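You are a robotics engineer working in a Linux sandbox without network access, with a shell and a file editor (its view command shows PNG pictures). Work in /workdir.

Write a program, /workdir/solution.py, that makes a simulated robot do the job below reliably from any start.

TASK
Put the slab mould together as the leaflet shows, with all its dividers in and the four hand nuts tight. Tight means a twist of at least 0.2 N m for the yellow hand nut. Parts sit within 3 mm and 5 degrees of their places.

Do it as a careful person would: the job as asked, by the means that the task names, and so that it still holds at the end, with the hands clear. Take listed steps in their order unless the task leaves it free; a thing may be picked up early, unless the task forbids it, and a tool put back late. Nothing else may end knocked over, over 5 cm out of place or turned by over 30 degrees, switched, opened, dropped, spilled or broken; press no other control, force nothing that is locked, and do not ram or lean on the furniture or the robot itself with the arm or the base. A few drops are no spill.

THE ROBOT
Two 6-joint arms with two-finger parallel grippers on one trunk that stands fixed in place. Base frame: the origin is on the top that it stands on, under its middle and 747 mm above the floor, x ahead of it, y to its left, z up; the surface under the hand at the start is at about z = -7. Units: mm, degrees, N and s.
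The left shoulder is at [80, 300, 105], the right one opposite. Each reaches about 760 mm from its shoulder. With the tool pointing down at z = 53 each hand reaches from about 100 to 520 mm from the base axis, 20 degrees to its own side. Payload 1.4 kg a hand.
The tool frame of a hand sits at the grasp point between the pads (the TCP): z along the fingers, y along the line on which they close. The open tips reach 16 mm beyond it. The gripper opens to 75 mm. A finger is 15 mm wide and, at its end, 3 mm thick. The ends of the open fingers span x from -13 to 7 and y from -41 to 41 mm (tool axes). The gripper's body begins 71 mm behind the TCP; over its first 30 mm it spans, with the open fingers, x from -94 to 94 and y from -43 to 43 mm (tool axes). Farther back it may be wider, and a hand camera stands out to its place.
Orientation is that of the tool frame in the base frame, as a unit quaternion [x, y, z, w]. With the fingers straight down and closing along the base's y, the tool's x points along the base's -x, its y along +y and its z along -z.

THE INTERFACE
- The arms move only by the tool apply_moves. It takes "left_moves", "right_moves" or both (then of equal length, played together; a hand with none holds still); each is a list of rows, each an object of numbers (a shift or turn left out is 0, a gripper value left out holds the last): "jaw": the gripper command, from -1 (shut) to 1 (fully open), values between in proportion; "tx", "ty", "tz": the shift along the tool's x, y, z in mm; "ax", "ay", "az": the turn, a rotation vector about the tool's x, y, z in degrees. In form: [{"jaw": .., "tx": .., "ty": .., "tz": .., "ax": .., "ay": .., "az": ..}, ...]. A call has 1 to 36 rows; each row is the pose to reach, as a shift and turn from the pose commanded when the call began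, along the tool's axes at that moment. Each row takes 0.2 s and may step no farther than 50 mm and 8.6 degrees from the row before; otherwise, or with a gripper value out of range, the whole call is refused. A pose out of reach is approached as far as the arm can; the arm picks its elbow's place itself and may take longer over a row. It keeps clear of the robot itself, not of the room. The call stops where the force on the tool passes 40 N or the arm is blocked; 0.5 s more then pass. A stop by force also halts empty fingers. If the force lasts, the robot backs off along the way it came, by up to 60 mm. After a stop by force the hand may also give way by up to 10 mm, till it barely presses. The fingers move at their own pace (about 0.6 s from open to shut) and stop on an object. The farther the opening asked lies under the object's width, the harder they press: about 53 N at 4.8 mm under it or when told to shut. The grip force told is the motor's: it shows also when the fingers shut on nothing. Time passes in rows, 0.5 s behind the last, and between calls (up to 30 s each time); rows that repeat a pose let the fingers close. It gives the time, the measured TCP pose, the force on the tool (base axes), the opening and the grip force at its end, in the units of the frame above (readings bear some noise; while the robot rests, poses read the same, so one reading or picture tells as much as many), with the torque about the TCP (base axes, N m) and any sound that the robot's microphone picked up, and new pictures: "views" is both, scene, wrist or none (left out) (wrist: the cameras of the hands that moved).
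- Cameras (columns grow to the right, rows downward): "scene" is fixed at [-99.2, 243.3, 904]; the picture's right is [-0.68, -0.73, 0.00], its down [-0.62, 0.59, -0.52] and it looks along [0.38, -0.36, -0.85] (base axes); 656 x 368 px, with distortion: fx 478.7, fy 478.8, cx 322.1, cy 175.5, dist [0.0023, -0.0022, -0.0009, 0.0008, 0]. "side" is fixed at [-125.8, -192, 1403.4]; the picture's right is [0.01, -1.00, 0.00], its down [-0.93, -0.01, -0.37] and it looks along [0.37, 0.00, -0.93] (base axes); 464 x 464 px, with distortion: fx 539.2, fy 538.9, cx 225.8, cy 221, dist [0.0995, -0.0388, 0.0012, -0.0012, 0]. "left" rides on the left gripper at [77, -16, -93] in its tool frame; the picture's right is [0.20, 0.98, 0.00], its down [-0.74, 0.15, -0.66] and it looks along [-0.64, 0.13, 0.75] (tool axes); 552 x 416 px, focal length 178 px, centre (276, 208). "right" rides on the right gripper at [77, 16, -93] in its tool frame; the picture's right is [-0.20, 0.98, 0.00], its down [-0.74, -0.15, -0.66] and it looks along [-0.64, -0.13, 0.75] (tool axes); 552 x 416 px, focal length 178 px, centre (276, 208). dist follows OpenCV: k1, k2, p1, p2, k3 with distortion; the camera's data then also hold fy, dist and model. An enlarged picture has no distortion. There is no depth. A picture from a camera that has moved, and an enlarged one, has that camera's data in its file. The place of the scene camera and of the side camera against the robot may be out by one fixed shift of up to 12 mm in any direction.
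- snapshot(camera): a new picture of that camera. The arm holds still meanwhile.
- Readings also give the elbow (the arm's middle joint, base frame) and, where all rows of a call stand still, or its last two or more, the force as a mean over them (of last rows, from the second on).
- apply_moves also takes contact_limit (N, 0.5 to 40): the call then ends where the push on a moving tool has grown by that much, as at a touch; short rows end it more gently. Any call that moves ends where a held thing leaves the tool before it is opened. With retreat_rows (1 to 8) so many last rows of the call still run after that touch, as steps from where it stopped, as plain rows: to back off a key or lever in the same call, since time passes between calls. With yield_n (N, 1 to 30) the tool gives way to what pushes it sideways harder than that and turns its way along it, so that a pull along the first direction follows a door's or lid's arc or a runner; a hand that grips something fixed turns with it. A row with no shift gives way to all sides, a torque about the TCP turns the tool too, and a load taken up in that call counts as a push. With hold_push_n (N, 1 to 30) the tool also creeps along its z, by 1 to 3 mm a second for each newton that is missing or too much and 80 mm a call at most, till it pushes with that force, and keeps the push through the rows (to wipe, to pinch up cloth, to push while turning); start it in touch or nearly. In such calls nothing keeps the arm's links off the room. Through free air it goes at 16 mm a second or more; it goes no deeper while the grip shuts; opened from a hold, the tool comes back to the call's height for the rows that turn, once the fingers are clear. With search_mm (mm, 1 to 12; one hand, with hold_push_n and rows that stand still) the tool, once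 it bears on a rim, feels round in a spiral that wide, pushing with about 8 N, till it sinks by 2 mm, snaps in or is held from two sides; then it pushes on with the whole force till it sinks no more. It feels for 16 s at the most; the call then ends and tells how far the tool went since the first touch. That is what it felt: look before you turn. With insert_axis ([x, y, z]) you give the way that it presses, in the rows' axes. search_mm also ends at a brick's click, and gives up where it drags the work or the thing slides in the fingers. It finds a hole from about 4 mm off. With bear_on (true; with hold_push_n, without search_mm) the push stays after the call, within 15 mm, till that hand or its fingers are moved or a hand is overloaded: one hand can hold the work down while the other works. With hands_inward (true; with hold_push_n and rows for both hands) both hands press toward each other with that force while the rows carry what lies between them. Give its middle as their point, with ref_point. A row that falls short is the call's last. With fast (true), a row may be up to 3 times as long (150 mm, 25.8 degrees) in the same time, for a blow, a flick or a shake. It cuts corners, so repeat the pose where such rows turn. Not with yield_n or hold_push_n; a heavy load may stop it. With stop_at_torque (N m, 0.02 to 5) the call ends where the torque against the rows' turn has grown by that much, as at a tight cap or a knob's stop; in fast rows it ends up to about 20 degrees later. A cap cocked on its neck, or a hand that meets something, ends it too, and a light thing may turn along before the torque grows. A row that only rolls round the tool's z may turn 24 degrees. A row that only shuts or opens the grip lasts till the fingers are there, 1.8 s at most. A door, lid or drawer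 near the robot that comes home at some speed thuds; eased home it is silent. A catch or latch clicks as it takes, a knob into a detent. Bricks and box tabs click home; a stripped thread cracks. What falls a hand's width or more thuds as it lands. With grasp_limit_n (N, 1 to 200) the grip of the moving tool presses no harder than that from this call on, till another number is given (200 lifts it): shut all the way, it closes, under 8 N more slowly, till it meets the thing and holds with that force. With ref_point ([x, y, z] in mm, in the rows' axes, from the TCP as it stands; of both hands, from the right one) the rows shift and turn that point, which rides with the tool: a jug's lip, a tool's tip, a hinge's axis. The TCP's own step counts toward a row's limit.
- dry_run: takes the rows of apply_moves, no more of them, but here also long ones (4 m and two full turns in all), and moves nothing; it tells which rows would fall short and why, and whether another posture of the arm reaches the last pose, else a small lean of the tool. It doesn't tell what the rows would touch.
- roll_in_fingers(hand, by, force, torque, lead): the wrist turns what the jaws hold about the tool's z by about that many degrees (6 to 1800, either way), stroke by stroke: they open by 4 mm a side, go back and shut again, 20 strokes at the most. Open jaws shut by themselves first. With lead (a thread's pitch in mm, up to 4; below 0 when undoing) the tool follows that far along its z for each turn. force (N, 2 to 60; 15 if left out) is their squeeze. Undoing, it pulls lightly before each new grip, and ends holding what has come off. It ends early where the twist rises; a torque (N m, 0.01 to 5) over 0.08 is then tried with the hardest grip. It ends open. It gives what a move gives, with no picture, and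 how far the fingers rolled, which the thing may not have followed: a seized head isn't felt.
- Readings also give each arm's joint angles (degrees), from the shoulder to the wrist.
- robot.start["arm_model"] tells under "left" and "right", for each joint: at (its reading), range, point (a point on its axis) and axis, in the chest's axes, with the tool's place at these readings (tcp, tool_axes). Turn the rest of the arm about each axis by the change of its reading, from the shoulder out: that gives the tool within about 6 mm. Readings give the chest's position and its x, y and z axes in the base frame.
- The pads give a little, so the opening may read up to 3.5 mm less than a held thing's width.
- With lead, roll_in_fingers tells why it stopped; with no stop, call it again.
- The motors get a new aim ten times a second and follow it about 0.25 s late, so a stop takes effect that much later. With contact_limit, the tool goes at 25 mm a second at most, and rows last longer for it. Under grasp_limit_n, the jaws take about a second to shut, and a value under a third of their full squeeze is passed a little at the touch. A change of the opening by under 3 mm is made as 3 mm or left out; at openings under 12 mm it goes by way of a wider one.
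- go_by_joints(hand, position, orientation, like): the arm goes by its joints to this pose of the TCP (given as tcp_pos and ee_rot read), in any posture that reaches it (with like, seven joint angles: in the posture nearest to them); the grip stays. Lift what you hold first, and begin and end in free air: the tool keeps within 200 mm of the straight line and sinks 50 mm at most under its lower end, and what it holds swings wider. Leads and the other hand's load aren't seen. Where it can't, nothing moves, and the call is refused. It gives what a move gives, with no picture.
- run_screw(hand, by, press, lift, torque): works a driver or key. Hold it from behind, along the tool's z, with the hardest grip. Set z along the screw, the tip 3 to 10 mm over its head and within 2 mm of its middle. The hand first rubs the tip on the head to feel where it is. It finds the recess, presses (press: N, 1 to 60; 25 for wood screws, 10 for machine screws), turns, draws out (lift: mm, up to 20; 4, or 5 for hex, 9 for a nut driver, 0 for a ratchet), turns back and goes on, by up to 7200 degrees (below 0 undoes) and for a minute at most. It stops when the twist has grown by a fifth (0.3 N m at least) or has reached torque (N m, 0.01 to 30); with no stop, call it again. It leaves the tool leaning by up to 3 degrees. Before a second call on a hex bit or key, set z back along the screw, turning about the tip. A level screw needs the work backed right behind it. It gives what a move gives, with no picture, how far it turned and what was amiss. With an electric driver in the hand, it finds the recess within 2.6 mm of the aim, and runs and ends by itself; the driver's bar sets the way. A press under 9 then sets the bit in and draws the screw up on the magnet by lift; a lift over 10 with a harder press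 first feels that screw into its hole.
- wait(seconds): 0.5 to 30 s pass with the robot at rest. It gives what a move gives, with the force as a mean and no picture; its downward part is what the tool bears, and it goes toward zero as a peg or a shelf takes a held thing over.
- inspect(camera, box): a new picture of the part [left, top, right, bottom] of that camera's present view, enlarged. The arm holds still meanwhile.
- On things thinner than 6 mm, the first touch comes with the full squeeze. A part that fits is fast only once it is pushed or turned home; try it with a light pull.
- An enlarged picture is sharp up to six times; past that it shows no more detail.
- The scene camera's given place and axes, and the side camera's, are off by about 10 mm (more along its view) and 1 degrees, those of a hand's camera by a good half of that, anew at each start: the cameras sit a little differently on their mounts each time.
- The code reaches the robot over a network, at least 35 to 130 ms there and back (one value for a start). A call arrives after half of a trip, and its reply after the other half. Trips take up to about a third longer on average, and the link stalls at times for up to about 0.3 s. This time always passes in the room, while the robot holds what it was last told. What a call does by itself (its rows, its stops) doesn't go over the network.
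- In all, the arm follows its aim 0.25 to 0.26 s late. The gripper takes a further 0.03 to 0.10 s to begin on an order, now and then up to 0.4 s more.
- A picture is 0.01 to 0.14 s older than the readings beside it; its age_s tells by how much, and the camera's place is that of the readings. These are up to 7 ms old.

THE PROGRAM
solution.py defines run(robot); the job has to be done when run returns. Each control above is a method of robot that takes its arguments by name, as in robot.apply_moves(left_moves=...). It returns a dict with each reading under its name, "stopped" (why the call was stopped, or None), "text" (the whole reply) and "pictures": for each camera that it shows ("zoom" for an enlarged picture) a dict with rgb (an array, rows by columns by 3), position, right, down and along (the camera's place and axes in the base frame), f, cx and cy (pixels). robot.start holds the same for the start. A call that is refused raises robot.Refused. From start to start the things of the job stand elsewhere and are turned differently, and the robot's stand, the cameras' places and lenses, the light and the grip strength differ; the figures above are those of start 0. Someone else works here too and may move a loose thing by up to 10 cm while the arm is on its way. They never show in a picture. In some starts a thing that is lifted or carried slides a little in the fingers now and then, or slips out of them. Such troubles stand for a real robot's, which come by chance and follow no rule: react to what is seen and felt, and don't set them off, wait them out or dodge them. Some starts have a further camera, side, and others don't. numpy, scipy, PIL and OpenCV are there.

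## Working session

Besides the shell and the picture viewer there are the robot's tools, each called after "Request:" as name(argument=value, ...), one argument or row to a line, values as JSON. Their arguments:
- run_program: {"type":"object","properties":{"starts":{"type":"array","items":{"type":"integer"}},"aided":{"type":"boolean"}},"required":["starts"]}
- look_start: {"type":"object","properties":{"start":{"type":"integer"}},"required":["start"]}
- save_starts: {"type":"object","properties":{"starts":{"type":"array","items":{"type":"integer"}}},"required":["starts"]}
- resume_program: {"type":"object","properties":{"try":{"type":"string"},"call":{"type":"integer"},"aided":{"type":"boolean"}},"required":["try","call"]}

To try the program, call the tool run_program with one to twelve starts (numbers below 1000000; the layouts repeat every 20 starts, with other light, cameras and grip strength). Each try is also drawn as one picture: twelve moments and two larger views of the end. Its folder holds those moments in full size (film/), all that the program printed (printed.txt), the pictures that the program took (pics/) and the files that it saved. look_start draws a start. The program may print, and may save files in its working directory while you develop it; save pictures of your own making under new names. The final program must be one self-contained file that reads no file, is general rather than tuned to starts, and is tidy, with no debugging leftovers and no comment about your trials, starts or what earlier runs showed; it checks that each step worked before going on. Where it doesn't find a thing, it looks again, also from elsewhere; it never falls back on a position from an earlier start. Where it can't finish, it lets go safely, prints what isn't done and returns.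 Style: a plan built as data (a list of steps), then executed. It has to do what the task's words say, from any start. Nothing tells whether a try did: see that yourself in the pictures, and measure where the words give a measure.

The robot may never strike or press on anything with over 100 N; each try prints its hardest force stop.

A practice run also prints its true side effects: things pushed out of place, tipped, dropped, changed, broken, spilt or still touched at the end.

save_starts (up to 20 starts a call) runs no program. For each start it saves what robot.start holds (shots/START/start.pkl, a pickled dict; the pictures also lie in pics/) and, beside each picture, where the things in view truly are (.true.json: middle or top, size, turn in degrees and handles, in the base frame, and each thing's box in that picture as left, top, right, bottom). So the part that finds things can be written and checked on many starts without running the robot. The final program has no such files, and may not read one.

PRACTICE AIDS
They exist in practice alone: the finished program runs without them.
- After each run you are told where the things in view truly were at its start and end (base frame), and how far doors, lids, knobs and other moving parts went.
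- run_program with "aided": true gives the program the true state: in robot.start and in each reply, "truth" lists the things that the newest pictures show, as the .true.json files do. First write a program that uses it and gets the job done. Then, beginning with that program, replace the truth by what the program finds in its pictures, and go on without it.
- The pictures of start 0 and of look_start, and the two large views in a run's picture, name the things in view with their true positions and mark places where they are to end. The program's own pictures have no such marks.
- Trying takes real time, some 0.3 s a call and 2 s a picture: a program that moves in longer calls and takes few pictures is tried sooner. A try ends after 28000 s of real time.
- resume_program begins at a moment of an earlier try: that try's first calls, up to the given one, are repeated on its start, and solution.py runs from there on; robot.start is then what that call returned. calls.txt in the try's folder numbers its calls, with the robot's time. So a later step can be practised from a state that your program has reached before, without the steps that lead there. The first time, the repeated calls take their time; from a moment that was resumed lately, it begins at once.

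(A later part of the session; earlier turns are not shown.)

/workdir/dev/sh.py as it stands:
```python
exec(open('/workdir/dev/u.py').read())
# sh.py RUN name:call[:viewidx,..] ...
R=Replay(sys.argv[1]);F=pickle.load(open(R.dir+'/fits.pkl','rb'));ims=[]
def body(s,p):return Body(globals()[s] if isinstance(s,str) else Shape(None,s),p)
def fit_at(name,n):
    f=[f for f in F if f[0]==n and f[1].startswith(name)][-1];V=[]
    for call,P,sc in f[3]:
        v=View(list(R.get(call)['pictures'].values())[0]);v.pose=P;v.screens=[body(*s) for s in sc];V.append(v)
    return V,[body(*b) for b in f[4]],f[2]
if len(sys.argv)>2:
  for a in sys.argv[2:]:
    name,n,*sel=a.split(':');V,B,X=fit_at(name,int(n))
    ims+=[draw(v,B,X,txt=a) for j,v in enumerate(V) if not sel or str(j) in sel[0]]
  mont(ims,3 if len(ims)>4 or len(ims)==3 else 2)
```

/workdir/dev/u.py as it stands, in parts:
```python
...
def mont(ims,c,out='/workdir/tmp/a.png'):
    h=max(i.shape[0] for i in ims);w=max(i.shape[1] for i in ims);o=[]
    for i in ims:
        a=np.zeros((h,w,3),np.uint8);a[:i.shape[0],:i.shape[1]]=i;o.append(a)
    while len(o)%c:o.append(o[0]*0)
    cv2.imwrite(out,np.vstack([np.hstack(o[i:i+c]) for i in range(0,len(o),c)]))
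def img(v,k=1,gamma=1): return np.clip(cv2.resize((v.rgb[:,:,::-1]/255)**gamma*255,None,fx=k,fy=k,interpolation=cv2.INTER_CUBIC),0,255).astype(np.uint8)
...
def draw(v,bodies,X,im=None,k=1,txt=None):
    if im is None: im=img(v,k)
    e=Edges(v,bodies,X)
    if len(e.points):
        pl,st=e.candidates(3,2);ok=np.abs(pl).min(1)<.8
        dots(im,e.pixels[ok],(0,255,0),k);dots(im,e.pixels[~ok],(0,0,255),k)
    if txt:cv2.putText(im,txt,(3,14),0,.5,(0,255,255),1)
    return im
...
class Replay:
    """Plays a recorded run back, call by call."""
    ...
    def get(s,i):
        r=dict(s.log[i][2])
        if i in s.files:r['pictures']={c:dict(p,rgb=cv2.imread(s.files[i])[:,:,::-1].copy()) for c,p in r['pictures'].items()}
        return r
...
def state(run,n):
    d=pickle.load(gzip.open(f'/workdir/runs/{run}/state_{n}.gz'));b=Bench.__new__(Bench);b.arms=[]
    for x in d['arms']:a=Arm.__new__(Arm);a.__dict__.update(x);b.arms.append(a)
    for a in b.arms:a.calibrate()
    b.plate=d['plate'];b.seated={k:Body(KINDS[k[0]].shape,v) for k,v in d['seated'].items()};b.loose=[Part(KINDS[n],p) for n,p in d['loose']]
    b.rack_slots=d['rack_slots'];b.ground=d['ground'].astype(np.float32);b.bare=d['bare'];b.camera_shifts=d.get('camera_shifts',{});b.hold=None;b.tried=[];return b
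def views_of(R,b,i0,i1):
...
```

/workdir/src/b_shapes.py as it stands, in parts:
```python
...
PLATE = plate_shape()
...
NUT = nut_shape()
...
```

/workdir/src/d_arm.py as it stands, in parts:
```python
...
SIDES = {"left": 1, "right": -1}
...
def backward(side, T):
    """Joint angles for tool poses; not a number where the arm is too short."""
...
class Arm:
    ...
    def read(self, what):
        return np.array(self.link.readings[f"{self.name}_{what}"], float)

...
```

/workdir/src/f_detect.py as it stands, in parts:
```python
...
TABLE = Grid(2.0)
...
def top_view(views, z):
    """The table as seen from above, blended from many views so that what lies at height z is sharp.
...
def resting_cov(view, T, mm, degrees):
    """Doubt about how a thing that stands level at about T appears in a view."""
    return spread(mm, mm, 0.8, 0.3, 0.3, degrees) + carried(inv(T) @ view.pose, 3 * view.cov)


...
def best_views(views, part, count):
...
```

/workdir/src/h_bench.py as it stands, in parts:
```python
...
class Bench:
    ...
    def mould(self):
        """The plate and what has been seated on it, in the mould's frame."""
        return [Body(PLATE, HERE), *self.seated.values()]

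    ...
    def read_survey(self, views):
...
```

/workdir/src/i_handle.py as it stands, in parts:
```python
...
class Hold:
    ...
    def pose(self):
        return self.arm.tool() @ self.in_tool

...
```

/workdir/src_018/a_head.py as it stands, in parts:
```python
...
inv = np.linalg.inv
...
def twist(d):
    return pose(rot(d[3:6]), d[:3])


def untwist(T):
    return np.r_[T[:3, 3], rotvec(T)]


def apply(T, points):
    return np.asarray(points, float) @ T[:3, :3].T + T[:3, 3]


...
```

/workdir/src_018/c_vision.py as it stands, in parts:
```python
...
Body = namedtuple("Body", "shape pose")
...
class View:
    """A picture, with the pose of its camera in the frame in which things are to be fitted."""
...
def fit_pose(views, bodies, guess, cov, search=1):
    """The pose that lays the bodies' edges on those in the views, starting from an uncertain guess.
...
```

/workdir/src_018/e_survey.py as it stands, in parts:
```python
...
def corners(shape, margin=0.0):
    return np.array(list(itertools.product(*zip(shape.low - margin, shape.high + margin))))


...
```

```bash
cd /workdir && for r in 60 68 73; do echo == $r; grep -n -m1 "fell short" runs/021_start$r/notes.txt | cut -d: -f1 | (read n; sed -n "$((n-12)),$((n+14))p" runs/021_start$r/notes.txt | cut -c1-330); done
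```

```text
== 60
956 mould:left sup 0.77 n 1044 [-0.2  -0.98 -0.09 -0.06 -0.23  0.25]
956 sight sup 0.96 n 187 sd [0.28 0.34 0.3  0.35 0.29 0.28] [-0.1  -0.6   1.43 -0.06  0.06 -0.01]
956 held 0.96 [ 0.11 -0.24  1.91 -0.11  0.09 -0.01]
960 mould sup 0.87 n 1755 [-1.09  1.34  0.1  -0.13 -0.1  -0.08]
962 mould:scene sup 0.82 n 594 [ 0.38 -0.48 -0.15 -0.01 -0.08  0.03]
964 mould:side sup 0.82 n 1509 [ 0.07 -0.22  0.25  0.02  0.02 -0.  ]
966 mould:left sup 0.77 n 1044 [-0.05 -1.27 -0.05 -0.05 -0.23  0.25]
966 sight sup 0.93 n 179 sd [0.28 0.34 0.3  0.36 0.3  0.28] [ 0.08 -0.13 -0.01 -0.15  0.16  0.04]
966 held 0.93 [ 0.   -0.26  1.9  -0.27  0.24  0.04]
966 lined up [-0.26 -0.36 12.94 -0.26 -0.36 12.94]
967 at mouth [-0.01  0.37 -2.22 -0.01  0.37 -2.22] [ 0.5 -0.3  3.3]
968 # 1016.1 ["right hand out of reach, approached as far as the arm can: row 5 (row 5: the arm would meet the robot's body; short by 1.0 mm and 5.0 degrees)"]
968 ! TROUBLE 1016.1 the right arm fell short
973 set down [ 2.05  1.64  2.68  0.39 -0.48  0.02]
1046 ! TROUBLE 1111.2 the mould is not to be seen
1114 ! TROUBLE 1175.1 the mould is not to be seen
1182 ! TROUBLE 1238.3 the mould is not to be seen
1250 ! TROUBLE 1301.0 the mould is not to be seen
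== 68
1181 mould:left sup 0.89 n 1254 [ 0.16 -2.18 -3.1  -0.04 -0.3   0.33]
1181 sight sup 0.80 n 163 sd [0.16 0.33 0.15 0.26 0.26 0.29] [ 1.2  -2.03  1.34 -0.06 -0.04 -0.02]
1181 held 0.8 [ 1.4  -2.37  1.33 -0.12 -0.08 -0.02]
1185 mould sup 0.75 n 1891 [-0.53  0.57 -0.16  0.12  0.12 -0.08]
1187 mould:scene sup 0.91 n 559 [-0.1  -0.06  0.26 -0.03 -0.02 -0.02]
1189 mould:side sup 0.87 n 1834 [ 0.03 -0.17  0.01  0.01  0.03 -0.  ]
1191 mould:left sup 0.89 n 1255 [ 0.16 -2.37 -3.12 -0.04 -0.3   0.33]
1191 sight sup 0.73 n 158 sd [0.16 0.27 0.11 0.26 0.26 0.29] [ 0.08 -0.18  0.12 -0.08 -0.1  -0.02]
1191 held 0.73 [ 1.45 -2.56  1.45 -0.2  -0.17 -0.02]
1191 lined up [ 0.21 -0.36 13.44  0.21 -0.36 13.44]
1192 at mouth [-0.51 -1.09 -2.8  -0.51 -1.09 -2.8 ] [-1.9 -1.2  3.1]
1193 # 1165.2 ["right hand out of reach, approached as far as the arm can: row 5 (row 5: the arm would meet the robot's body; short by 1.0 mm and 10.0 degrees)"]
1193 ! TROUBLE 1165.2 the right arm fell short
1198 set down [ 0.31  1.9   2.55  0.77 -0.49 -0.03]
1271 ! TROUBLE 1253.3 the mould is not to be seen
1339 ! TROUBLE 1312.2 the mould is not to be seen
1407 ! TROUBLE 1370.3 the mould is not to be seen
1475 ! TROUBLE 1427.6 the mould is not to be seen
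== 73
1087 mould:left sup 0.94 n 957 [ 0.19 -1.04 -3.47  0.19 -0.35  0.32]
1087 sight sup 0.96 n 180 sd [0.11 0.29 0.34 0.46 0.37 0.27] [-0.01  0.47 -0.22 -0.68 -0.36  0.05]
1087 held 0.96 [ 0.41 -0.26  1.01 -0.72 -0.38  0.05]
1091 mould sup 0.88 n 1393 [-0.14 -1.81 -0.33 -0.38  0.1  -0.27]
1093 mould:scene sup 0.89 n 1132 [ 0.14  0.08 -0.16  0.02 -0.02  0.01]
1095 mould:side sup 0.83 n 1511 [-0.04  0.17  0.02  0.03  0.    0.  ]
1097 mould:left sup 0.95 n 951 [-0.41  0.19 -3.53  0.18 -0.34  0.17]
1097 sight sup 0.93 n 174 sd [0.11 0.3  0.35 0.47 0.37 0.27] [ 0.21  0.15 -0.01  0.06  0.06  0.05]
1097 held 0.93 [ 0.42 -0.22  1.01 -0.65 -0.35  0.05]
1097 lined up [-0.31 -0.2  13.18 -0.31 -0.2  13.18]
1098 at mouth [-0.32  0.41 -3.08 -0.32  0.41 -3.08] [-1.   0.3  3.7]
1099 # 1121.0 ["right hand out of reach, approached as far as the arm can: row 10 (row 10: the arm would meet the robot's body; short by 0.0 mm and 6.0 degrees)"]
1099 ! TROUBLE 1121.0 the right arm fell short
1104 set down [ 0.3   0.14  1.48  0.27 -0.01 -0.15]
1177 ! TROUBLE 1211.1 the mould is not to be seen
1245 ! TROUBLE 1272.5 the mould is not to be seen
1313 ! TROUBLE 1333.0 the mould is not to be seen
1381 ! TROUBLE 1393.3 the mould is not to be seen
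```

```bash
cd /workdir && cat > tmp/t.py <<'EOF'
exec(open('/workdir/dev/u.py').read())
for run,n in (('021_start60',968),('021_start68',1193),('021_start73',1099)):
    R=Replay(run);print(run)
    name,k,r=R.log[n-1];p=R.log[n-2][2]
    A=pose(Rotation.from_quat(p['right_ee_rot']).as_matrix(),p['right_tcp_pos']);print(p['right_tcp_pos'],p['right_joint angles'],'left',p['left_joint angles'])
    for i,row in enumerate(k['right_moves']):
        T=A@twist([row[a] for a in ('tx','ty','tz','ax','ay','az')])
        if i%3==1:print(i+1,T[:3,3].round(),backward(-1,T).round())
    print(r['right_joint angles'],[l for l in r['text'].split('\n') if 'reach' in l])
EOF
python3 tmp/t.py; grep -h "robot's body\|other arm\|itself" runs/0*/notes.txt | cut -c1-220 | head -30
```

```text
021_start60
[198.6, -313.7, 92.6] [-6.5, -26.8, 0.0, 131.3, 71.5, 78.7, -45.5] left [-60.4, -19.5, 0.0, 107.4, 85.2, 89.9, -100.4]
2 [ 199. -313.   92.] [ -6. -28. 132.  69.  81. -31.]
5 [ 199. -312.   92.] [ -6. -29. 132.  67.  87. -10.]
8 [ 200. -312.   92.] [ -5. -29. 133.  67.  92.  10.]
11 [ 201. -311.   92.] [ -5. -28. 132.  69.  98.  31.]
14 [ 203. -312.   93.] [ -4. -27. 131.  72. 102.  52.]
17 [ 204. -312.   93.] [ -4. -25. 130.  76. 105.  74.]
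[-6.0, -28.1, 0.0, 132.3, 67.9, 84.9, -17.7] ["right hand out of reach, approached as far as the arm can: row 5 (row 5: the arm would meet the robot's body; short by 1.0 mm and 5.0 degrees)"]
021_start68
[238.2, -263.8, 84.3] [1.4, -28.3, 0.0, 135.0, 60.0, 66.7, -56.9] left [-60.4, -19.6, 0.0, 107.2, 85.3, 90.1, -100.3]
2 [ 239. -264.   84.] [  4. -33. 138.  55.  72. -40.]
5 [ 239. -264.   84.] [  9. -37. 140.  50.  84. -15.]
8 [ 240. -264.   85.] [ 16. -38. 141.  49.  97.   9.]
11 [ 241. -264.   87.] [ 22. -35. 139.  53. 110.  33.]
14 [ 242. -264.   88.] [ 26. -29. 135.  60. 119.  58.]
17 [ 243. -264.   90.] [ 28. -21. 130.  69. 123.  84.]
20 [ 244. -264.   91.] [ 28. -13. 125.  79. 122. 107.]
[6.6, -35.6, 0.0, 139.3, 52.0, 77.6, -27.1] ["right hand out of reach, approached as far as the arm can: row 5 (row 5: the arm would meet the robot's body; short by 1.0 mm and 10.0 degrees)"]
021_start73
[158.0, -217.7, 90.2] [55.4, -31.8, 0.0, 134.9, 74.4, 88.2, -62.6] left [-60.1, -19.7, 0.0, 107.9, 84.8, 89.6, -100.1]
2 [ 158. -218.   89.] [ 53. -30. 134.  73.  88. -51.]
5 [ 159. -219.   89.] [ 49. -27. 133.  72.  88. -34.]
8 [ 159. -219.   89.] [ 44. -26. 132.  71.  89. -18.]
11 [ 159. -219.   89.] [ 39. -25. 132.  71.  89.  -3.]
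14 [ 159. -220.   90.] [ 33. -26. 132.  71.  89.  13.]
17 [ 160. -220.   90.] [ 28. -27. 133.  71.  89.  29.]
20 [ 160. -220.   90.] [ 24. -29. 134.  73.  89.  45.]
23 [ 160. -220.   91.] [ 20. -32. 135.  74.  90.  63.]
26 [ 161. -220.   91.] [ 18. -36. 137.  77.  90.  81.]
29 [ 161. -220.   92.] [ 19. -39. 138.  80.  90. 103.]
[42.1, -25.6, 0.0, 131.9, 70.7, 89.0, -12.6] ["right hand out of reach, approached as far as the arm can: row 10 (row 10: the arm would meet the robot's body; short by 0.0 mm and 6.0 degrees)"]
1076 # 1079.4 ['left hand out of reach, approached as far as the arm can: row 26 (row 26: the arm would meet the other arm; short by 34.0 mm and 2.0 degrees)']
1159 # 1193.0 ['left hand out of reach, approached as far as the arm can: row 26 (row 26: the arm would meet the other arm; short by 33.0 mm and 2.0 degrees)']
1242 # 1306.8 ['left hand out of reach, approached as far as the arm can: row 26 (row 26: the arm would meet the other arm; short by 32.0 mm and 2.0 degrees)']
1325 # 1418.8 ['left hand out of reach, approached as far as the arm can: row 25 (row 25: the arm would meet the other arm; short by 4.0 mm and 0.0 degrees)']
1408 # 1530.5 ['left hand out of reach, approached as far as the arm can: row 26 (row 26: the arm would meet the other arm; short by 31.0 mm and 2.0 degrees)']
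1451 # 1487.1 ['right hand out of reach, approached as far as the arm can: row 31 (row 31: the arm would meet the other arm; short by 4.0 mm and 0.0 degrees)']
1521 # 1564.5 ["right hand out of reach, approached as far as the arm can: row 2 (row 2: the arm would meet the robot's body; short by 6.0 mm and 0.0 degrees)"]
968 # 1016.1 ["right hand out of reach, approached as far as the arm can: row 5 (row 5: the arm would meet the robot's body; short by 1.0 mm and 5.0 degrees)"]
1193 # 1165.2 ["right hand out of reach, approached as far as the arm can: row 5 (row 5: the arm would meet the robot's body; short by 1.0 mm and 10.0 degrees)"]
1099 # 1121.0 ["right hand out of reach, approached as far as the arm can: row 10 (row 10: the arm would meet the robot's body; short by 0.0 mm and 6.0 degrees)"]
```

```bash
cd /workdir && cat >> dev/u.py <<'EOF'
def states(run):return sorted(int(x.split('_')[-1][:-3]) for x in glob.glob(f'/workdir/runs/{run}/state_*.gz'))
def state_at(run,n):return state(run,max(x for x in states(run) if x<=n))
def note(*a):print('   ',*[np.round(x,2) if isinstance(x,(float,np.ndarray)) else (f'sup {x.support:.2f} n {x.count}' if isinstance(x,Fit) else '' if isinstance(x,list) else x) for x in a])
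def calls(run,i0,i1):
    R=Replay(run)
    for i in range(i0,min(i1,len(R.log))):
        n,k,r=R.log[i]
        if n in('snapshot','inspect'):continue
        for s in SIDES:
            if s+'_moves' in k:print(i+1,s[0],len(k[s+'_moves']),r.get('time'),r.get(s+'_tcp_pos'),r.get(s+'_joint angles'),r.get(s+'_grip_width'),r.get(s+'_wrist_force'),r.get('stopped') or r.get('refused') or '')
EOF
cat > tmp/t.py <<'EOF'
exec(open('/workdir/dev/u.py').read())
calls('021_start60',966,985)
run,n='021_start60',1046
b=state_at(run,n);V=views_of(Replay(run),b,n-70,n)[-40:]
near=best_views(V,Body(PLATE,b.plate),4);ims=[]
for v in near:
    f=fit_pose([v],b.mould(),b.plate,resting_cov(v,b.plate,4,1.5));print(v.call,f.support,f.count,untwist(inv(b.plate)@f.pose));ims.append(draw(v,b.mould(),f.pose))
mont(ims,2)
EOF
python3 tmp/t.py
```

```text
967 r 31 1014.4 [198.6, -313.7, 92.6] [-6.5, -26.8, 0.0, 131.3, 71.5, 78.7, -45.5] 24.4 [0.5, -0.3, 3.3] 
968 r 19 1016.1 [199.1, -313.1, 91.8] [-6.0, -28.1, 0.0, 132.3, 67.9, 84.9, -17.7] 24.4 [-0.3, -1.7, 3.3] 
969 r 2 1017.2 [199.0, -312.6, 94.1] [-5.9, -27.2, 0.0, 131.3, 68.7, 85.0, -17.1] 24.4 [1.0, 0.6, -11.2] 
970 r 25 1022.9 [196.9, 154.9, 27.9] [72.9, 51.7, 0.0, 51.3, 67.6, 88.1, -3.7] 24.4 [-0.5, -0.2, 0.4] 
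971 r 9 1025.3 [198.0, 153.8, 20.1] [72.9, 52.2, 0.0, 52.1, 66.9, 88.4, -3.9] 24.4 [0.0, 1.6, 1.0] 
972 r 10 1028.0 [186.0, 154.5, 22.2] [74.2, 50.7, 0.0, 54.3, 65.8, 88.1, -3.8] 24.4 [-0.8, -4.4, -0.8] 
973 r 31 1034.8 [183.8, 156.3, 18.6] [74.6, 50.2, 0.0, 56.1, 63.9, 88.4, -4.0] 24.4 [0.2, 1.4, 3.5] 
974 r 2 1035.8 [197.3, 156.4, 18.4] [73.0, 51.2, 0.0, 54.2, 64.5, 88.2, -3.9] 24.4 [0.1, -3.4, 0.1] 
975 r 2 1037.1 [197.9, 158.0, 16.7] [73.0, 52.1, 0.0, 53.1, 65.0, 88.2, -3.9] 37.4 [0.4, 0.3, 3.4] 
976 r 3 1038.3 [198.2, 156.1, 39.9] [72.9, 52.2, 0.0, 47.7, 70.6, 88.2, -3.9] 37.4 [0.3, 0.7, -0.3] 
977 l 1 1039.2 [126.1, 505.3, 185.5] [-60.7, -19.5, 0.0, 107.4, 85.2, 89.9, -100.6] 16.1 [0.6, -0.1, -1.0] 
978 r 2 1040.4 [213.0, 156.0, 40.5] [71.2, 53.1, 0.0, 45.8, 71.1, 88.2, -3.9] 37.4 [2.2, 5.8, 1.5] 
979 r 12 1043.4 [210.4, 154.5, 120.1] [71.4, 54.4, 0.0, 24.6, 87.1, 88.2, -3.6] 37.4 [0.7, 2.0, 0.4] 
980 r 33 1050.7 [124.0, -499.8, 181.7] [-59.9, -20.8, 0.0, 109.1, 84.6, 90.5, -97.8] 37.4 [0.5, 0.3, 0.7] 
981 l 17 1054.8 [72.4, 445.2, 167.6] [-85.0, -21.5, 0.0, 111.5, 85.0, 90.0, -0.4] 13.0 [0.2, 0.6, 0.1] 
984 l 8 1057.4 [178.0, 385.7, 166.8] [-36.0, -21.7, 0.0, 111.7, 84.7, 89.8, -0.6] 13.0 [0.4, 1.2, 1.1] 
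1019 0.05412156536219817 65 [-0.45 -2.9  -0.04  0.08 -0.05  0.45]
1018 0.14003387916431395 248 [ 7.59 -2.78 -0.28  0.2   0.1  -0.05]
1021 0.16619876473891074 296 [10.82 -6.41  0.14  0.28  0.15  0.21]
993 0.06265256305939788 77 [-0.99 -3.71 -1.8   0.   -0.39  1.88]
```

View /workdir/tmp/a.png

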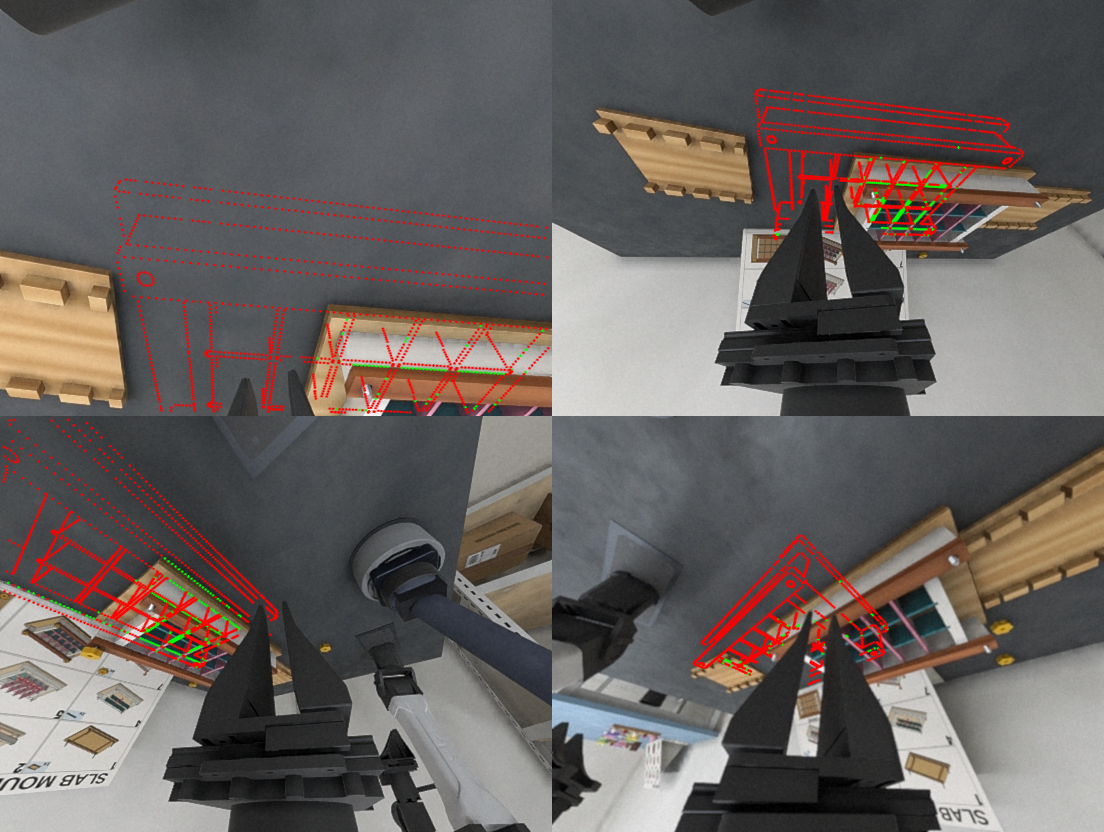

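```bash
cd /workdir && cat > dev/ctx.sh <<'EOF'
# ctx.sh RUN PATTERN before after [nth]
f=/workdir/runs/$1/notes.txt; grep -v " mould" $f > /tmp/n.txt; n=$(grep -n "$2" /tmp/n.txt | sed -n "${5:-1}p" | cut -d: -f1); echo "== $1 $2"; sed -n "$((n-$3>0?n-$3:1)),$((n+$4))p" /tmp/n.txt | cut -c1-230 | sed 's/ sd \[[^]]*\]//; s/  */ /g'
EOF
chmod +x dev/ctx.sh; dev/ctx.sh 021_start61 "lost what" 8 6;dev/ctx.sh 021_start78 "lost what" 8 6; dev/ctx.sh 021_start65 "keeps the" 4 5; dev/ctx.sh 021_start65 "keeps the" 4 4 2; dev/ctx.sh 021_start61 "no clear" 4 3;  dev/ctx.sh 021_start61 "where it was" 4 4; dev/ctx.sh 021_start62 "where it was" 4 4;dev/ctx.sh 021_start63 "where it was" 4 10;dev/ctx.sh 021_start65 "where it was" 4 4; dev/ctx.sh 021_start68 "t reach th" 4 3;  dev/ctx.sh 021_start78 "t reach th" 4 3
```

```text
== 021_start61 lost what
190 end [ 0.52 0.35 0.47 0.52 -0.46 0.07]
201 sight sup 0.70 n 509 [ 0.4 -1.47 0.7 -1.82 0.1 0.18]
201 left [ 0.4 -1. 0.44 0.4 -1.93 0.97]
201 === STATE put in long wall 1 250.5
201 hop long wall right [ 0. 0. 41. 0. -0. 0.] None [ 230. -500. 0.]
204 part sup 0.83 n 286 [ 0.96 0.27 0.97 0.1 -0.01 -0.14]
208 gripped 14.5 [ 0.08 0. -0.1 0. -0.07 0. ]
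209 # 264.4 ['stopped in row 3 (right hand): the held thing left the tool; the commanded pose is now the measured one']
209 ! TROUBLE 264.4 the right hand lost what it held
275 ! in seat long wall 1 0.26 276 [ 0.28 0.4 73. 3.76 0.35 0.05]
275 hop long wall right [ 0. 0. 42.65 0. -15. 0. ] None [319.57 75.03 20. ]
278 part sup 0.93 n 334 [ 0.03 -0.35 1.16 -0.31 0.07 0.08]
282 gripped 14.5 [ 0.03 0. -0.61 -0. 0.16 -0. ]
287 set down [-1.11 2.03 1.09 -0.26 0.06 0.17]
290 hop long wall left [ 0. 0. 43.19 0. 10. 0. ] 1 [233.07 74.87 12. ]
== 021_start78 lost what
192 end [-0.71 -0.13 0.21 -0.71 -0.04 0.55]
203 sight sup 0.88 n 768 [-0.64 -0.31 0.45 -0.43 0.04 -0.01]
203 left [-0.64 -0.34 0.33 -0.64 -0.27 0.56]
203 === STATE put in long wall 1 226.4
203 hop long wall left [ 0. 0. 42.65 0. -15. 0. ] 1 [261.46 252.82 12. ]
206 part sup 0.94 n 254 [-1.42 -2.36 2.04 0.03 0.15 -0.15]
210 gripped 14.6 [ 1.08 0. -0.16 0. -0.07 -0. ]
211 # 237.8 ['stopped in row 3 (left hand): the held thing left the tool; the commanded pose is now the measured one']
211 ! TROUBLE 237.8 the left hand lost what it held
277 ! in seat long wall 1 0.26 232 [ 2.11 -1.78 -6.22 1.93 -0.25 -0.12]
277 hop long wall left [-44. 0. 41.92 0. -7. 0. ] 1 [261.71 253.48 12. ]
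280 part sup 0.87 n 277 [-0.63 -0.78 1.38 -0. 0.15 0.03]
284 gripped 14.6 [ 0.54 0. 1.04 0. -0.04 -0. ]
294 sight sup 0.95 n 480 [-0.26 0.5 0.52 0.03 0.28 0.37]
294 held 0.95 [0.28 0.5 1.56 0.03 0.24 0.37]
== 021_start65 keeps the
386 left [ 0.75 -0.26 -0.07 0.75 0.15 -0.21]
386 === STATE put in short wall 2 411.3
386 hop long divider right [-44. 0. 38.65 0. -15. 0. ] 0 [ 273. -277.91 20. ]
389 part sup 0.92 n 218 [ 2.52 3.8 -3.27 0.11 -0.38 0.05]
393 ! TROUBLE 423.8 something keeps the fingers from the long divider
459 ! in seat long divider 0 0.11 148 [ 0.04 -0.17 9.84 -1.47 -3.62 -0.18]
459 ! in seat long divider 1 0.15 167 [-1.89 -0.08 40.59 0.88 0.45 0.24]
459 hop long divider right [ 0. 0. 39.11 0. -30. 0. ] 1 [ 327.03 -279.85 20. ]
462 part sup 0.85 n 256 [ 4.46 -0.28 -1.93 -0.26 -0.38 -0.17]
467 gripped 3.0 [ 0.72 0. -0.67 -0. 0.12 0. ]
== 021_start65 keeps the
813 left [ 0.36 0.28 -0.42 0.36 -0.22 -0.15]
813 === STATE put in short divider 3 796.0
813 hop short divider right [ -2. 0. 40.02 0. -22. 0. ] 2 [ 302.04 -212.92 20. ]
816 part sup 0.96 n 250 [ 2.11 -2.2 -2.55 0.39 -0.34 -0.83]
820 ! TROUBLE 809.3 something keeps the fingers from the short divider
886 ! in seat short divider 2 0.14 71 [ 0.41 0.98 0.07 -0.78 1.41 0.26]
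886 hop short divider right [ -2. 0. 39.65 0. -15. 0. ] 2 [ 302.03 -212.73 20. ]
889 part sup 0.95 n 241 [ 3.11 1.76 -2.39 0.32 -0.28 0.02]
894 gripped 3.0 [ 0.83 0. 2.54 0. -0.2 -0. ]
== 021_start61 no clear
1142 sight sup 0.95 n 275 [-0.17 -0.38 -0.22 0.29 0.06 0.1 ]
1142 left [-0.17 -0.38 -0.22 -0.17 -0.38 -0.22]
1142 === STATE put in hand nut 2 1207.6
1142 hop hand nut left [ -2.97 0. 19.15 0. -15. 0. ] 1 [406.07 213.69 72. ]
1142 ! TROUBLE 1207.6 no clear way for the left arm
1208 ! in seat hand nut 1 0.16 76 [ -0.39 -0.3 -7.99 4.53 3.69 -16.53]
1208 ! in seat hand nut 3 0.16 67 [ 0.77 -0.2 0.2 -0.44 2.49 -0.7 ]
1208 hop hand nut left [ -1.87 3.23 19.52 -11.51 -19.94 -59.23] 1 [404.91 214.94 72. ]
== 021_start61 where it was
1252 === STATE put in hand nut 3 1335.4
1252 hop hand nut left [ -4.54 0. 19.61 0. -30. 0. ] 3 [405.27 -63.7 72. ]
1255 part sup 0.00 n 0 [ 0. -0. -0. 0. 0. 0.]
1255 part sup 0.00 n 0 [ 0. -0. -0. -0. 0. 0.]
1255 ! TROUBLE 1344.3 the hand nut is not where it was
1321 ! in seat hand nut 3 0.18 74 [ 0.74 -0.49 -4.45 3.3 -0.14 30.83]
1321 hop hand nut left [ -1.87 3.23 19.52 -11.51 -19.94 -59.23] 3 [407.31 -63.72 72. ]
1324 part sup 0.93 n 189 [ 1.34 2.12 3.52 -0.14 -0.5 0.34]
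1329 gripped 24.0 [ 0.52 -0.89 1.16 0.03 0.02 -0. ]
== 021_start62 where it was
1308 === STATE put in hand nut 2 1327.6
1308 hop hand nut left [ -2.97 0. 19.15 0. -15. 0. ] None [140. 130. 0.]
1311 part sup 0.00 n 0 [ 0. 0. -0. 0. 0. 0.]
1311 part sup 0.00 n 0 [ 0. 0. 0. -0. 0. -0.]
1311 ! TROUBLE 1340.3 the hand nut is not where it was
1377 ! in seat hand nut 2 0.19 40 [ -1. 1.35 -5.46 -2.65 -2.17 -13.45]
1377 ! in seat hand nut 3 0.11 38 [-0.41 0.49 7.52 -3.52 -2.42 2.31]
1377 hop hand nut left [ 0.6 -1.04 17.5 0. -0. 120. ] None [170. 160. 0.]
1380 part sup 0.98 n 198 [ 0.18 0.14 1.84 0.33 -0.05 0.48]
== 021_start63 where it was
1040 === STATE put in hand nut 3 1077.4
1040 hop hand nut left [ -5.65 0. 19. 0. -43. 0. ] None [140. 580. 0.]
1043 part sup 0.08 n 8 [ 4.46 -4.55 1.01 -0.08 -0.08 -0.22]
1043 part sup 0.11 n 11 [13.25 -6.23 0.43 -0.02 -0.04 -5.11]
1043 ! TROUBLE 1090.8 the hand nut is not where it was
1108 ! in seat hand nut 3 0.14 70 [ 0.65 -0.88 -0.63 2.29 1.76 2.23]
1108 ! TROUBLE 1159.2 no way was found to bring a hand nut to its seat
1172 ! in seat hand nut 3 0.35 128 [ 0.41 -0.93 -15.67 5.08 -9.16 6.98]
1172 ! TROUBLE 1232.0 no loose hand nut is to be seen
1236 ! in seat hand nut 3 0.14 54 [ -0.29 -0.96 -12.1 2.33 -5.26 22.29]
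1236 ! TROUBLE 1297.0 no loose hand nut is to be seen
1300 ! in seat hand nut 3 0.39 145 [ 0.62 -0.52 -15.89 12.97 -10.1 25.86]
1300 ! TROUBLE 1361.4 no loose hand nut is to be seen
== 021_start65 where it was
1165 === STATE put in hand nut 2 1154.6
1165 hop hand nut left [ -3.73 0. 19.52 0. -22. 0. ] 0 [ 218.39 -136.64 72. ]
1169 part sup 0.00 n 0 [ 0. 0. -0. 0. -0. 0.]
1169 part sup 0.00 n 1 [ 5.79 4.88 0.22 0.01 -0.01 -1.1 ]
1169 ! TROUBLE 1168.7 the hand nut is not where it was
1235 ! in seat hand nut 0 0.18 72 [ -0.13 0.81 -10.26 2.89 2.65 8.93]
1235 ! in seat hand nut 1 0.19 48 [ 0.34 1.65 -6.58 -1.38 2.09 -6.89]
1235 hop hand nut left [ -3.73 0. 19.52 0. -22. 0. ] 0 [ 218.32 -136.63 72. ]
1238 part sup 0.97 n 197 [ 1.12 -0.09 1.92 0.04 -0.5 0.4 ]
== 021_start68 t reach th
703 left [-0.96 0.19 -0.58 -0.96 -0.07 0.11]
703 === STATE put in short divider 2 667.2
703 hop short divider right [ 2. -0. 40.02 34.35 -0. 176.69] 3 [ 308.9 -183.72 20. ]
707 part sup 0.92 n 271 [-6.17 -1.07 -1.94 -0.16 0.36 -0.16]
707 ! TROUBLE 681.7 the right arm can't reach there
771 ! in seat short divider 1 0.1 71 [ 0.18 -0.22 13.74 -0.35 -7.32 -0.03]
771 ! in seat short divider 3 0.13 95 [ 0.85 -1.67 23.3 1.11 0.15 -0.05]
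771 hop short divider right [ 50. -0. 39.65 23.49 -0. 178.46] 1 [ 307.6 -140.05 20. ]
== 021_start78 t reach th
1025 left [-0.28 0.2 -0.33 -0.28 0.2 -0.33]
1025 === STATE put in hand nut 2 952.2
1025 hop hand nut left [ -1.02 1.77 18.42 -3.67 -6.35 -59.92] 2 [256.89 114.38 72. ]
1028 part sup 0.96 n 194 [ 2.11 3.15 4.2 -0.02 -0.38 -0.13]
1028 ! TROUBLE 957.6 the left arm can't reach there
1094 ! in seat hand nut 2 0.2 70 [ 1.43 -1.13 -3.73 1.42 4.58 -3.11]
1094 ! in seat hand nut 3 0.19 65 [ 0.07 0.01 -10.96 1.06 -2.23 0.38]
1094 hop hand nut left [ -2.97 0. 19.15 0. -15. 0. ] 3 [428.09 108.11 72. ]
```

```bash
cd /workdir && python3 dev/sh.py 021_start63 part:1043 && cp tmp/a.png tmp/b.png && cat > tmp/t.py <<'EOF'
exec(open('/workdir/dev/u.py').read())
ims=[cv2.imread('tmp/b.png')]
def topim(b,V,z=13):
    top=top_view(V,z);im=np.clip(top[...,::-1]*90,0,255).astype(np.uint8).copy()
    im[(cv2.morphologyEx((b.ground>0).astype(np.uint8),cv2.MORPH_GRADIENT,np.ones((2,2)))>0)]=(255,0,0)
    for p in b.loose:
        c=apply(p.pose,corners(p.shape,3));cv2.polylines(im,[cv2.convexHull(((c[:,1::-1]-TABLE.low[::-1])/2).astype(np.int32))],True,(0,255,0))
    return im[::-1,::-1]
for run,n in (('021_start63',1172),('021_start72',int(sys.argv[1]))):
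    b=state_at(run,n);V=views_of(Replay(run),b,n-70,n)[-40:];b.loose=[]
    cf=confirm
    def confirm(v,k,g,cf=cf):
        r=cf(v,k,g);print(g[:2,3],round(r[0],2),r[1].pose[:3,3]);return r
    b.read_survey(V);ims.append(topim(b,V));confirm=cf
    print([a.errors[:3] for a in b.arms])
mont(ims,1)
EOF
python3 tmp/t.py $(grep -m1 "no loose" runs/021_start72/notes.txt | cut -d' ' -f1)
```

```text
[398. 166.] 0.55 [396.23 166.03   0.  ]
[390. 144.] 0.64 [385.51 146.24   0.  ]
[385.51 146.24] 0.63 [381.74 144.91   0.  ]
[396.23 166.03] 0.57 [396.24 165.96   0.  ]
[array([-19.12,   3.4 ,   4.95]), array([-36.69,   5.09,   5.82])]
[536. 182.] 0.99 [537.   180.02   0.  ]
[170. 100.] 0.76 [170.46  99.66   0.  ]
[116. 136.] 0.76 [105.79 142.05   0.  ]
[array([14.02,  7.98,  3.3 ]), array([18.58,  6.93,  2.26])]
```

View /workdir/tmp/a.png

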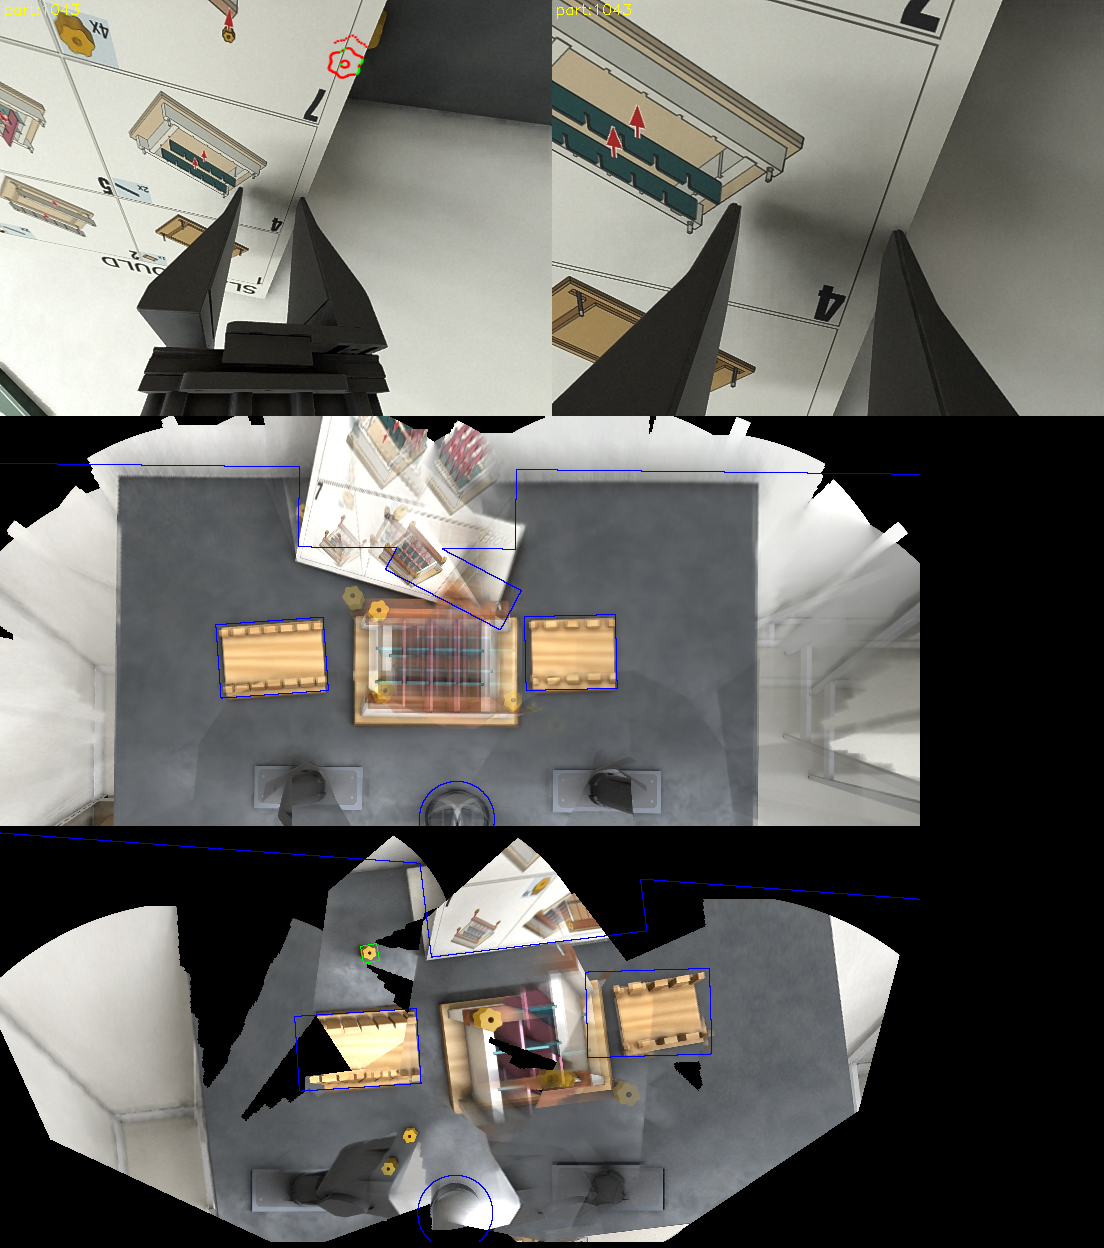

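```bash
cd /workdir && cat >> dev/u.py <<'EOF'
def topim(b,V,z=13):
    top=top_view(V,z);im=np.clip(top[...,::-1]*90,0,255).astype(np.uint8).copy()
    im[(cv2.morphologyEx((b.ground>0).astype(np.uint8),cv2.MORPH_GRADIENT,np.ones((2,2)))>0)]=(255,0,0)
    for p in b.loose:
        c=apply(p.pose,corners(p.shape,3));cv2.polylines(im,[cv2.convexHull(((c[:,1::-1]-TABLE.low[::-1])/2).astype(np.int32))],True,(0,255,0))
    return im[::-1,::-1].copy()
def survey_at(run,n=None):
    n=n or states(run)[0];b=state_at(run,n);return b,views_of(Replay(run),b,n-70,n)[-40:]
EOF
grep "no loose" runs/021_start72/notes.txt; cat > tmp/t.py <<'EOF'
exec(open('/workdir/dev/u.py').read())
calls('021_start63',1038,1048)
ims=[]
for run,n in (('021_start63',None),('021_start72',None),('021_start64',None),('021_start78',None)):
    b,V=survey_at(run,n);b.loose=[]
    cf=confirm
    def confirm(v,k,g,cf=cf):
        r=cf(v,k,g)
        if k.shape is NUT:print(g[:2,3],round(r[0],2),r[1].pose[:3,3])
        return r
    b.read_survey(V);ims.append(topim(b,V));confirm=cf
    print([a.errors[:3] for a in b.arms])
mont(ims,2)
EOF
python3 tmp/t.py
```

```text
1014 ! TROUBLE 1026.5 no loose hand nut is to be seen
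1080 ! TROUBLE 1093.6 no loose hand nut is to be seen
1144 ! TROUBLE 1156.6 no loose hand nut is to be seen
1041 l 30 1090.8 [590.8, 298.8, 142.9] [-7.4, 28.1, 0.0, 76.9, 29.9, 61.5, -14.8] 40.1 [-23.5, -0.1, 25.0] 
1044 l 9 1093.6 [587.4, 296.2, 153.6] [-7.4, 26.8, 0.0, 77.1, 30.3, 60.6, -14.6] 41.2 [-4.3, -0.8, -1.0] 
1045 l 20 1098.3 [129.0, 502.2, 184.0] [-59.3, -20.0, 0.0, 108.0, 84.9, 90.2, -99.3] 41.2 [0.9, 0.2, 0.1] 
1046 r 1 1099.1 [126.5, -502.9, 185.4] [-60.3, -20.3, 0.0, 107.9, 85.0, 89.9, -99.9] 33.9 [-0.1, -0.1, 0.6] 
1047 l 17 1103.2 [72.5, 444.2, 167.5] [-84.9, -21.6, 0.0, 111.5, 85.1, 90.0, -0.3] 14.2 [0.4, 0.1, 0.9] 
[134. 510.] 0.96 [138.03 517.38   0.  ]
[376. 514.] 0.95 [381.74 518.43   0.  ]
[438. 512.] 0.95 [445.96 515.61   0.  ]
[578. 312.] 0.9 [586.07 310.61   0.  ]
[598. 310.] 0.89 [587.6  310.71   0.  ]
[458. 514.] 0.95 [446.06 515.66   0.  ]
[array([-19.12,   3.4 ,   4.95]), array([-36.69,   5.09,   5.82])]
[326. 364.] 0.95 [329.59 365.62   0.  ]
[506. 338.] 0.95 [514.22 339.21   0.  ]
[528. 180.] 0.95 [537.16 179.94   0.  ]
[548. 180.] 0.91 [535.69 181.14   0.  ]
[array([14.02,  7.98,  3.3 ]), array([18.58,  6.93,  2.26])]
[148. 462.] 0.89 [152.06 465.18   0.  ]
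[262. 414.] 0.86 [265.57 417.05   0.  ]
[320. 382.] 0.83 [323.55 382.45   0.  ]
[342. 194.] 0.85 [346.03 194.62   0.  ]
[array([-1.8 , -4.02,  3.99]), array([-10.01,  -6.13,   5.03])]
[440. 758.] 0.94 [448.95 766.13   0.  ]
[500. 426.] 0.92 [506.64 429.36   0.  ]
[528. 488.] 0.92 [537.6  491.45   0.  ]
[134. 576.] 0.85 [133.38 577.65   0.  ]
[548. 492.] 0.92 [537.97 491.54   0.  ]
[448. 778.] 0.95 [450.61 769.05   0.  ]
[array([33.86, -5.17,  0.58]), array([18.58, -3.02,  1.54])]
```

View /workdir/tmp/a.png

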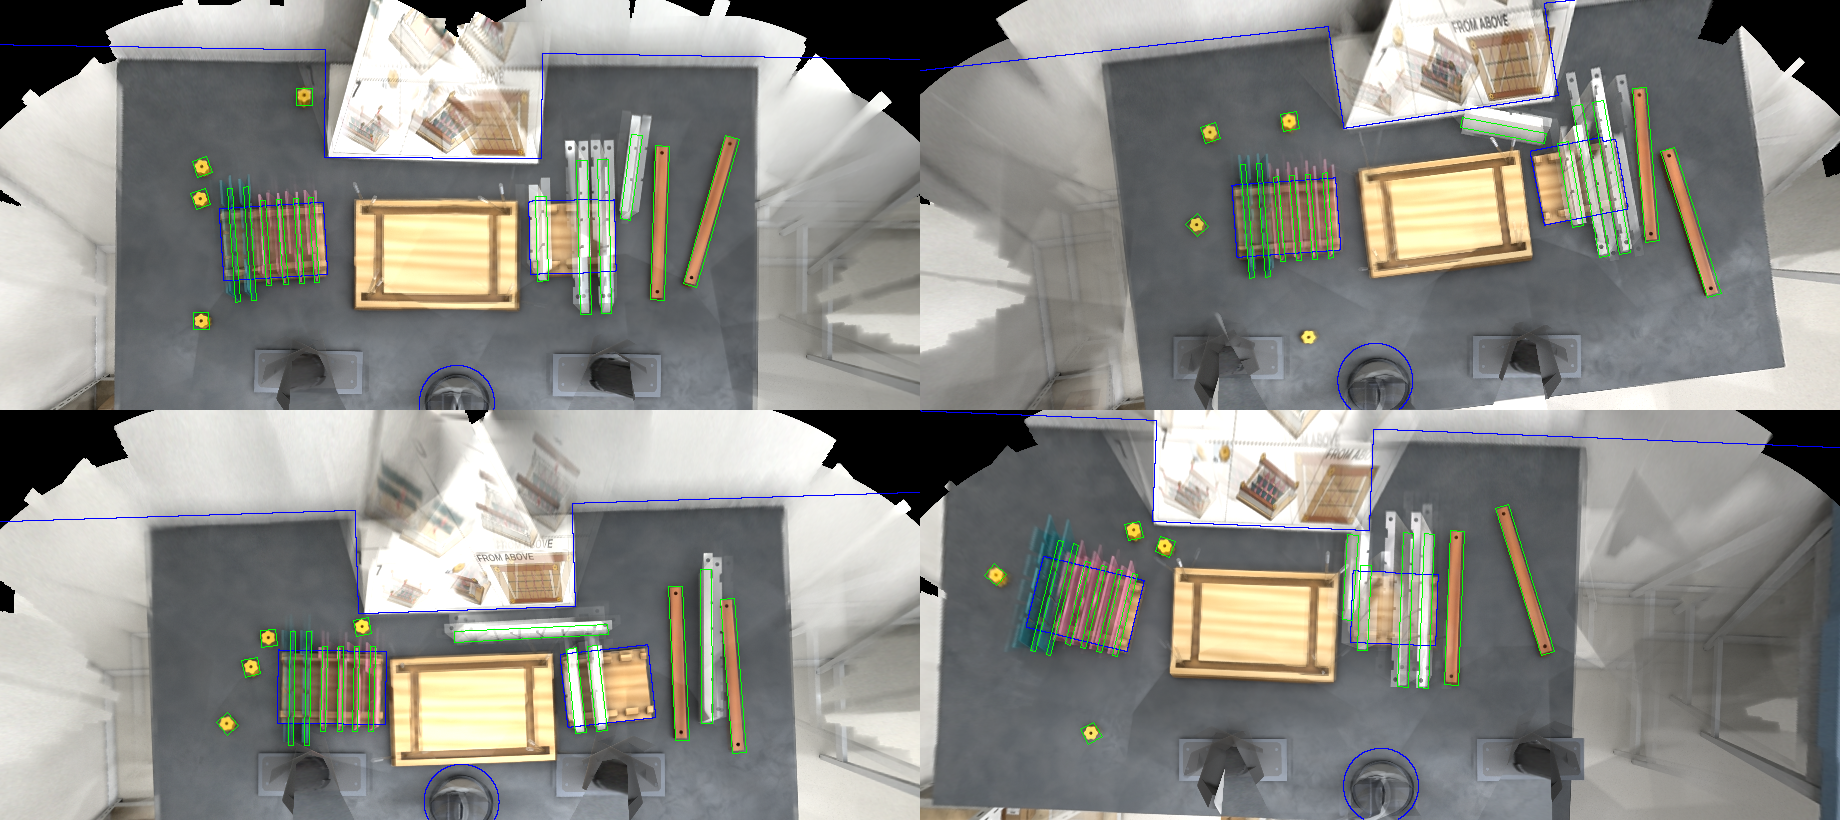

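```bash
cd /workdir && cat > tmp/t.py <<'EOF'
exec(open('/workdir/dev/u.py').read())
R=Replay('021_start63');ims=[]
idx=[i for i in R.files if R.log[i][0]=='snapshot' and R.log[i][1]['camera']=='scene']
S=states('021_start63');print(S)
for s in S[1:]:
    i=max(j for j in idx if j<s);v=View(R.get(i)['pictures']['scene']);im=img(v,.5);cv2.putText(im,str(i),(3,14),0,.5,(0,0,255),1);ims.append(im)
mont(ims,4)
EOF
python3 tmp/t.py
```

```text
[140, 202, 278, 339, 398, 460, 560, 619, 679, 739, 799, 858, 916, 957, 999, 1040]
```

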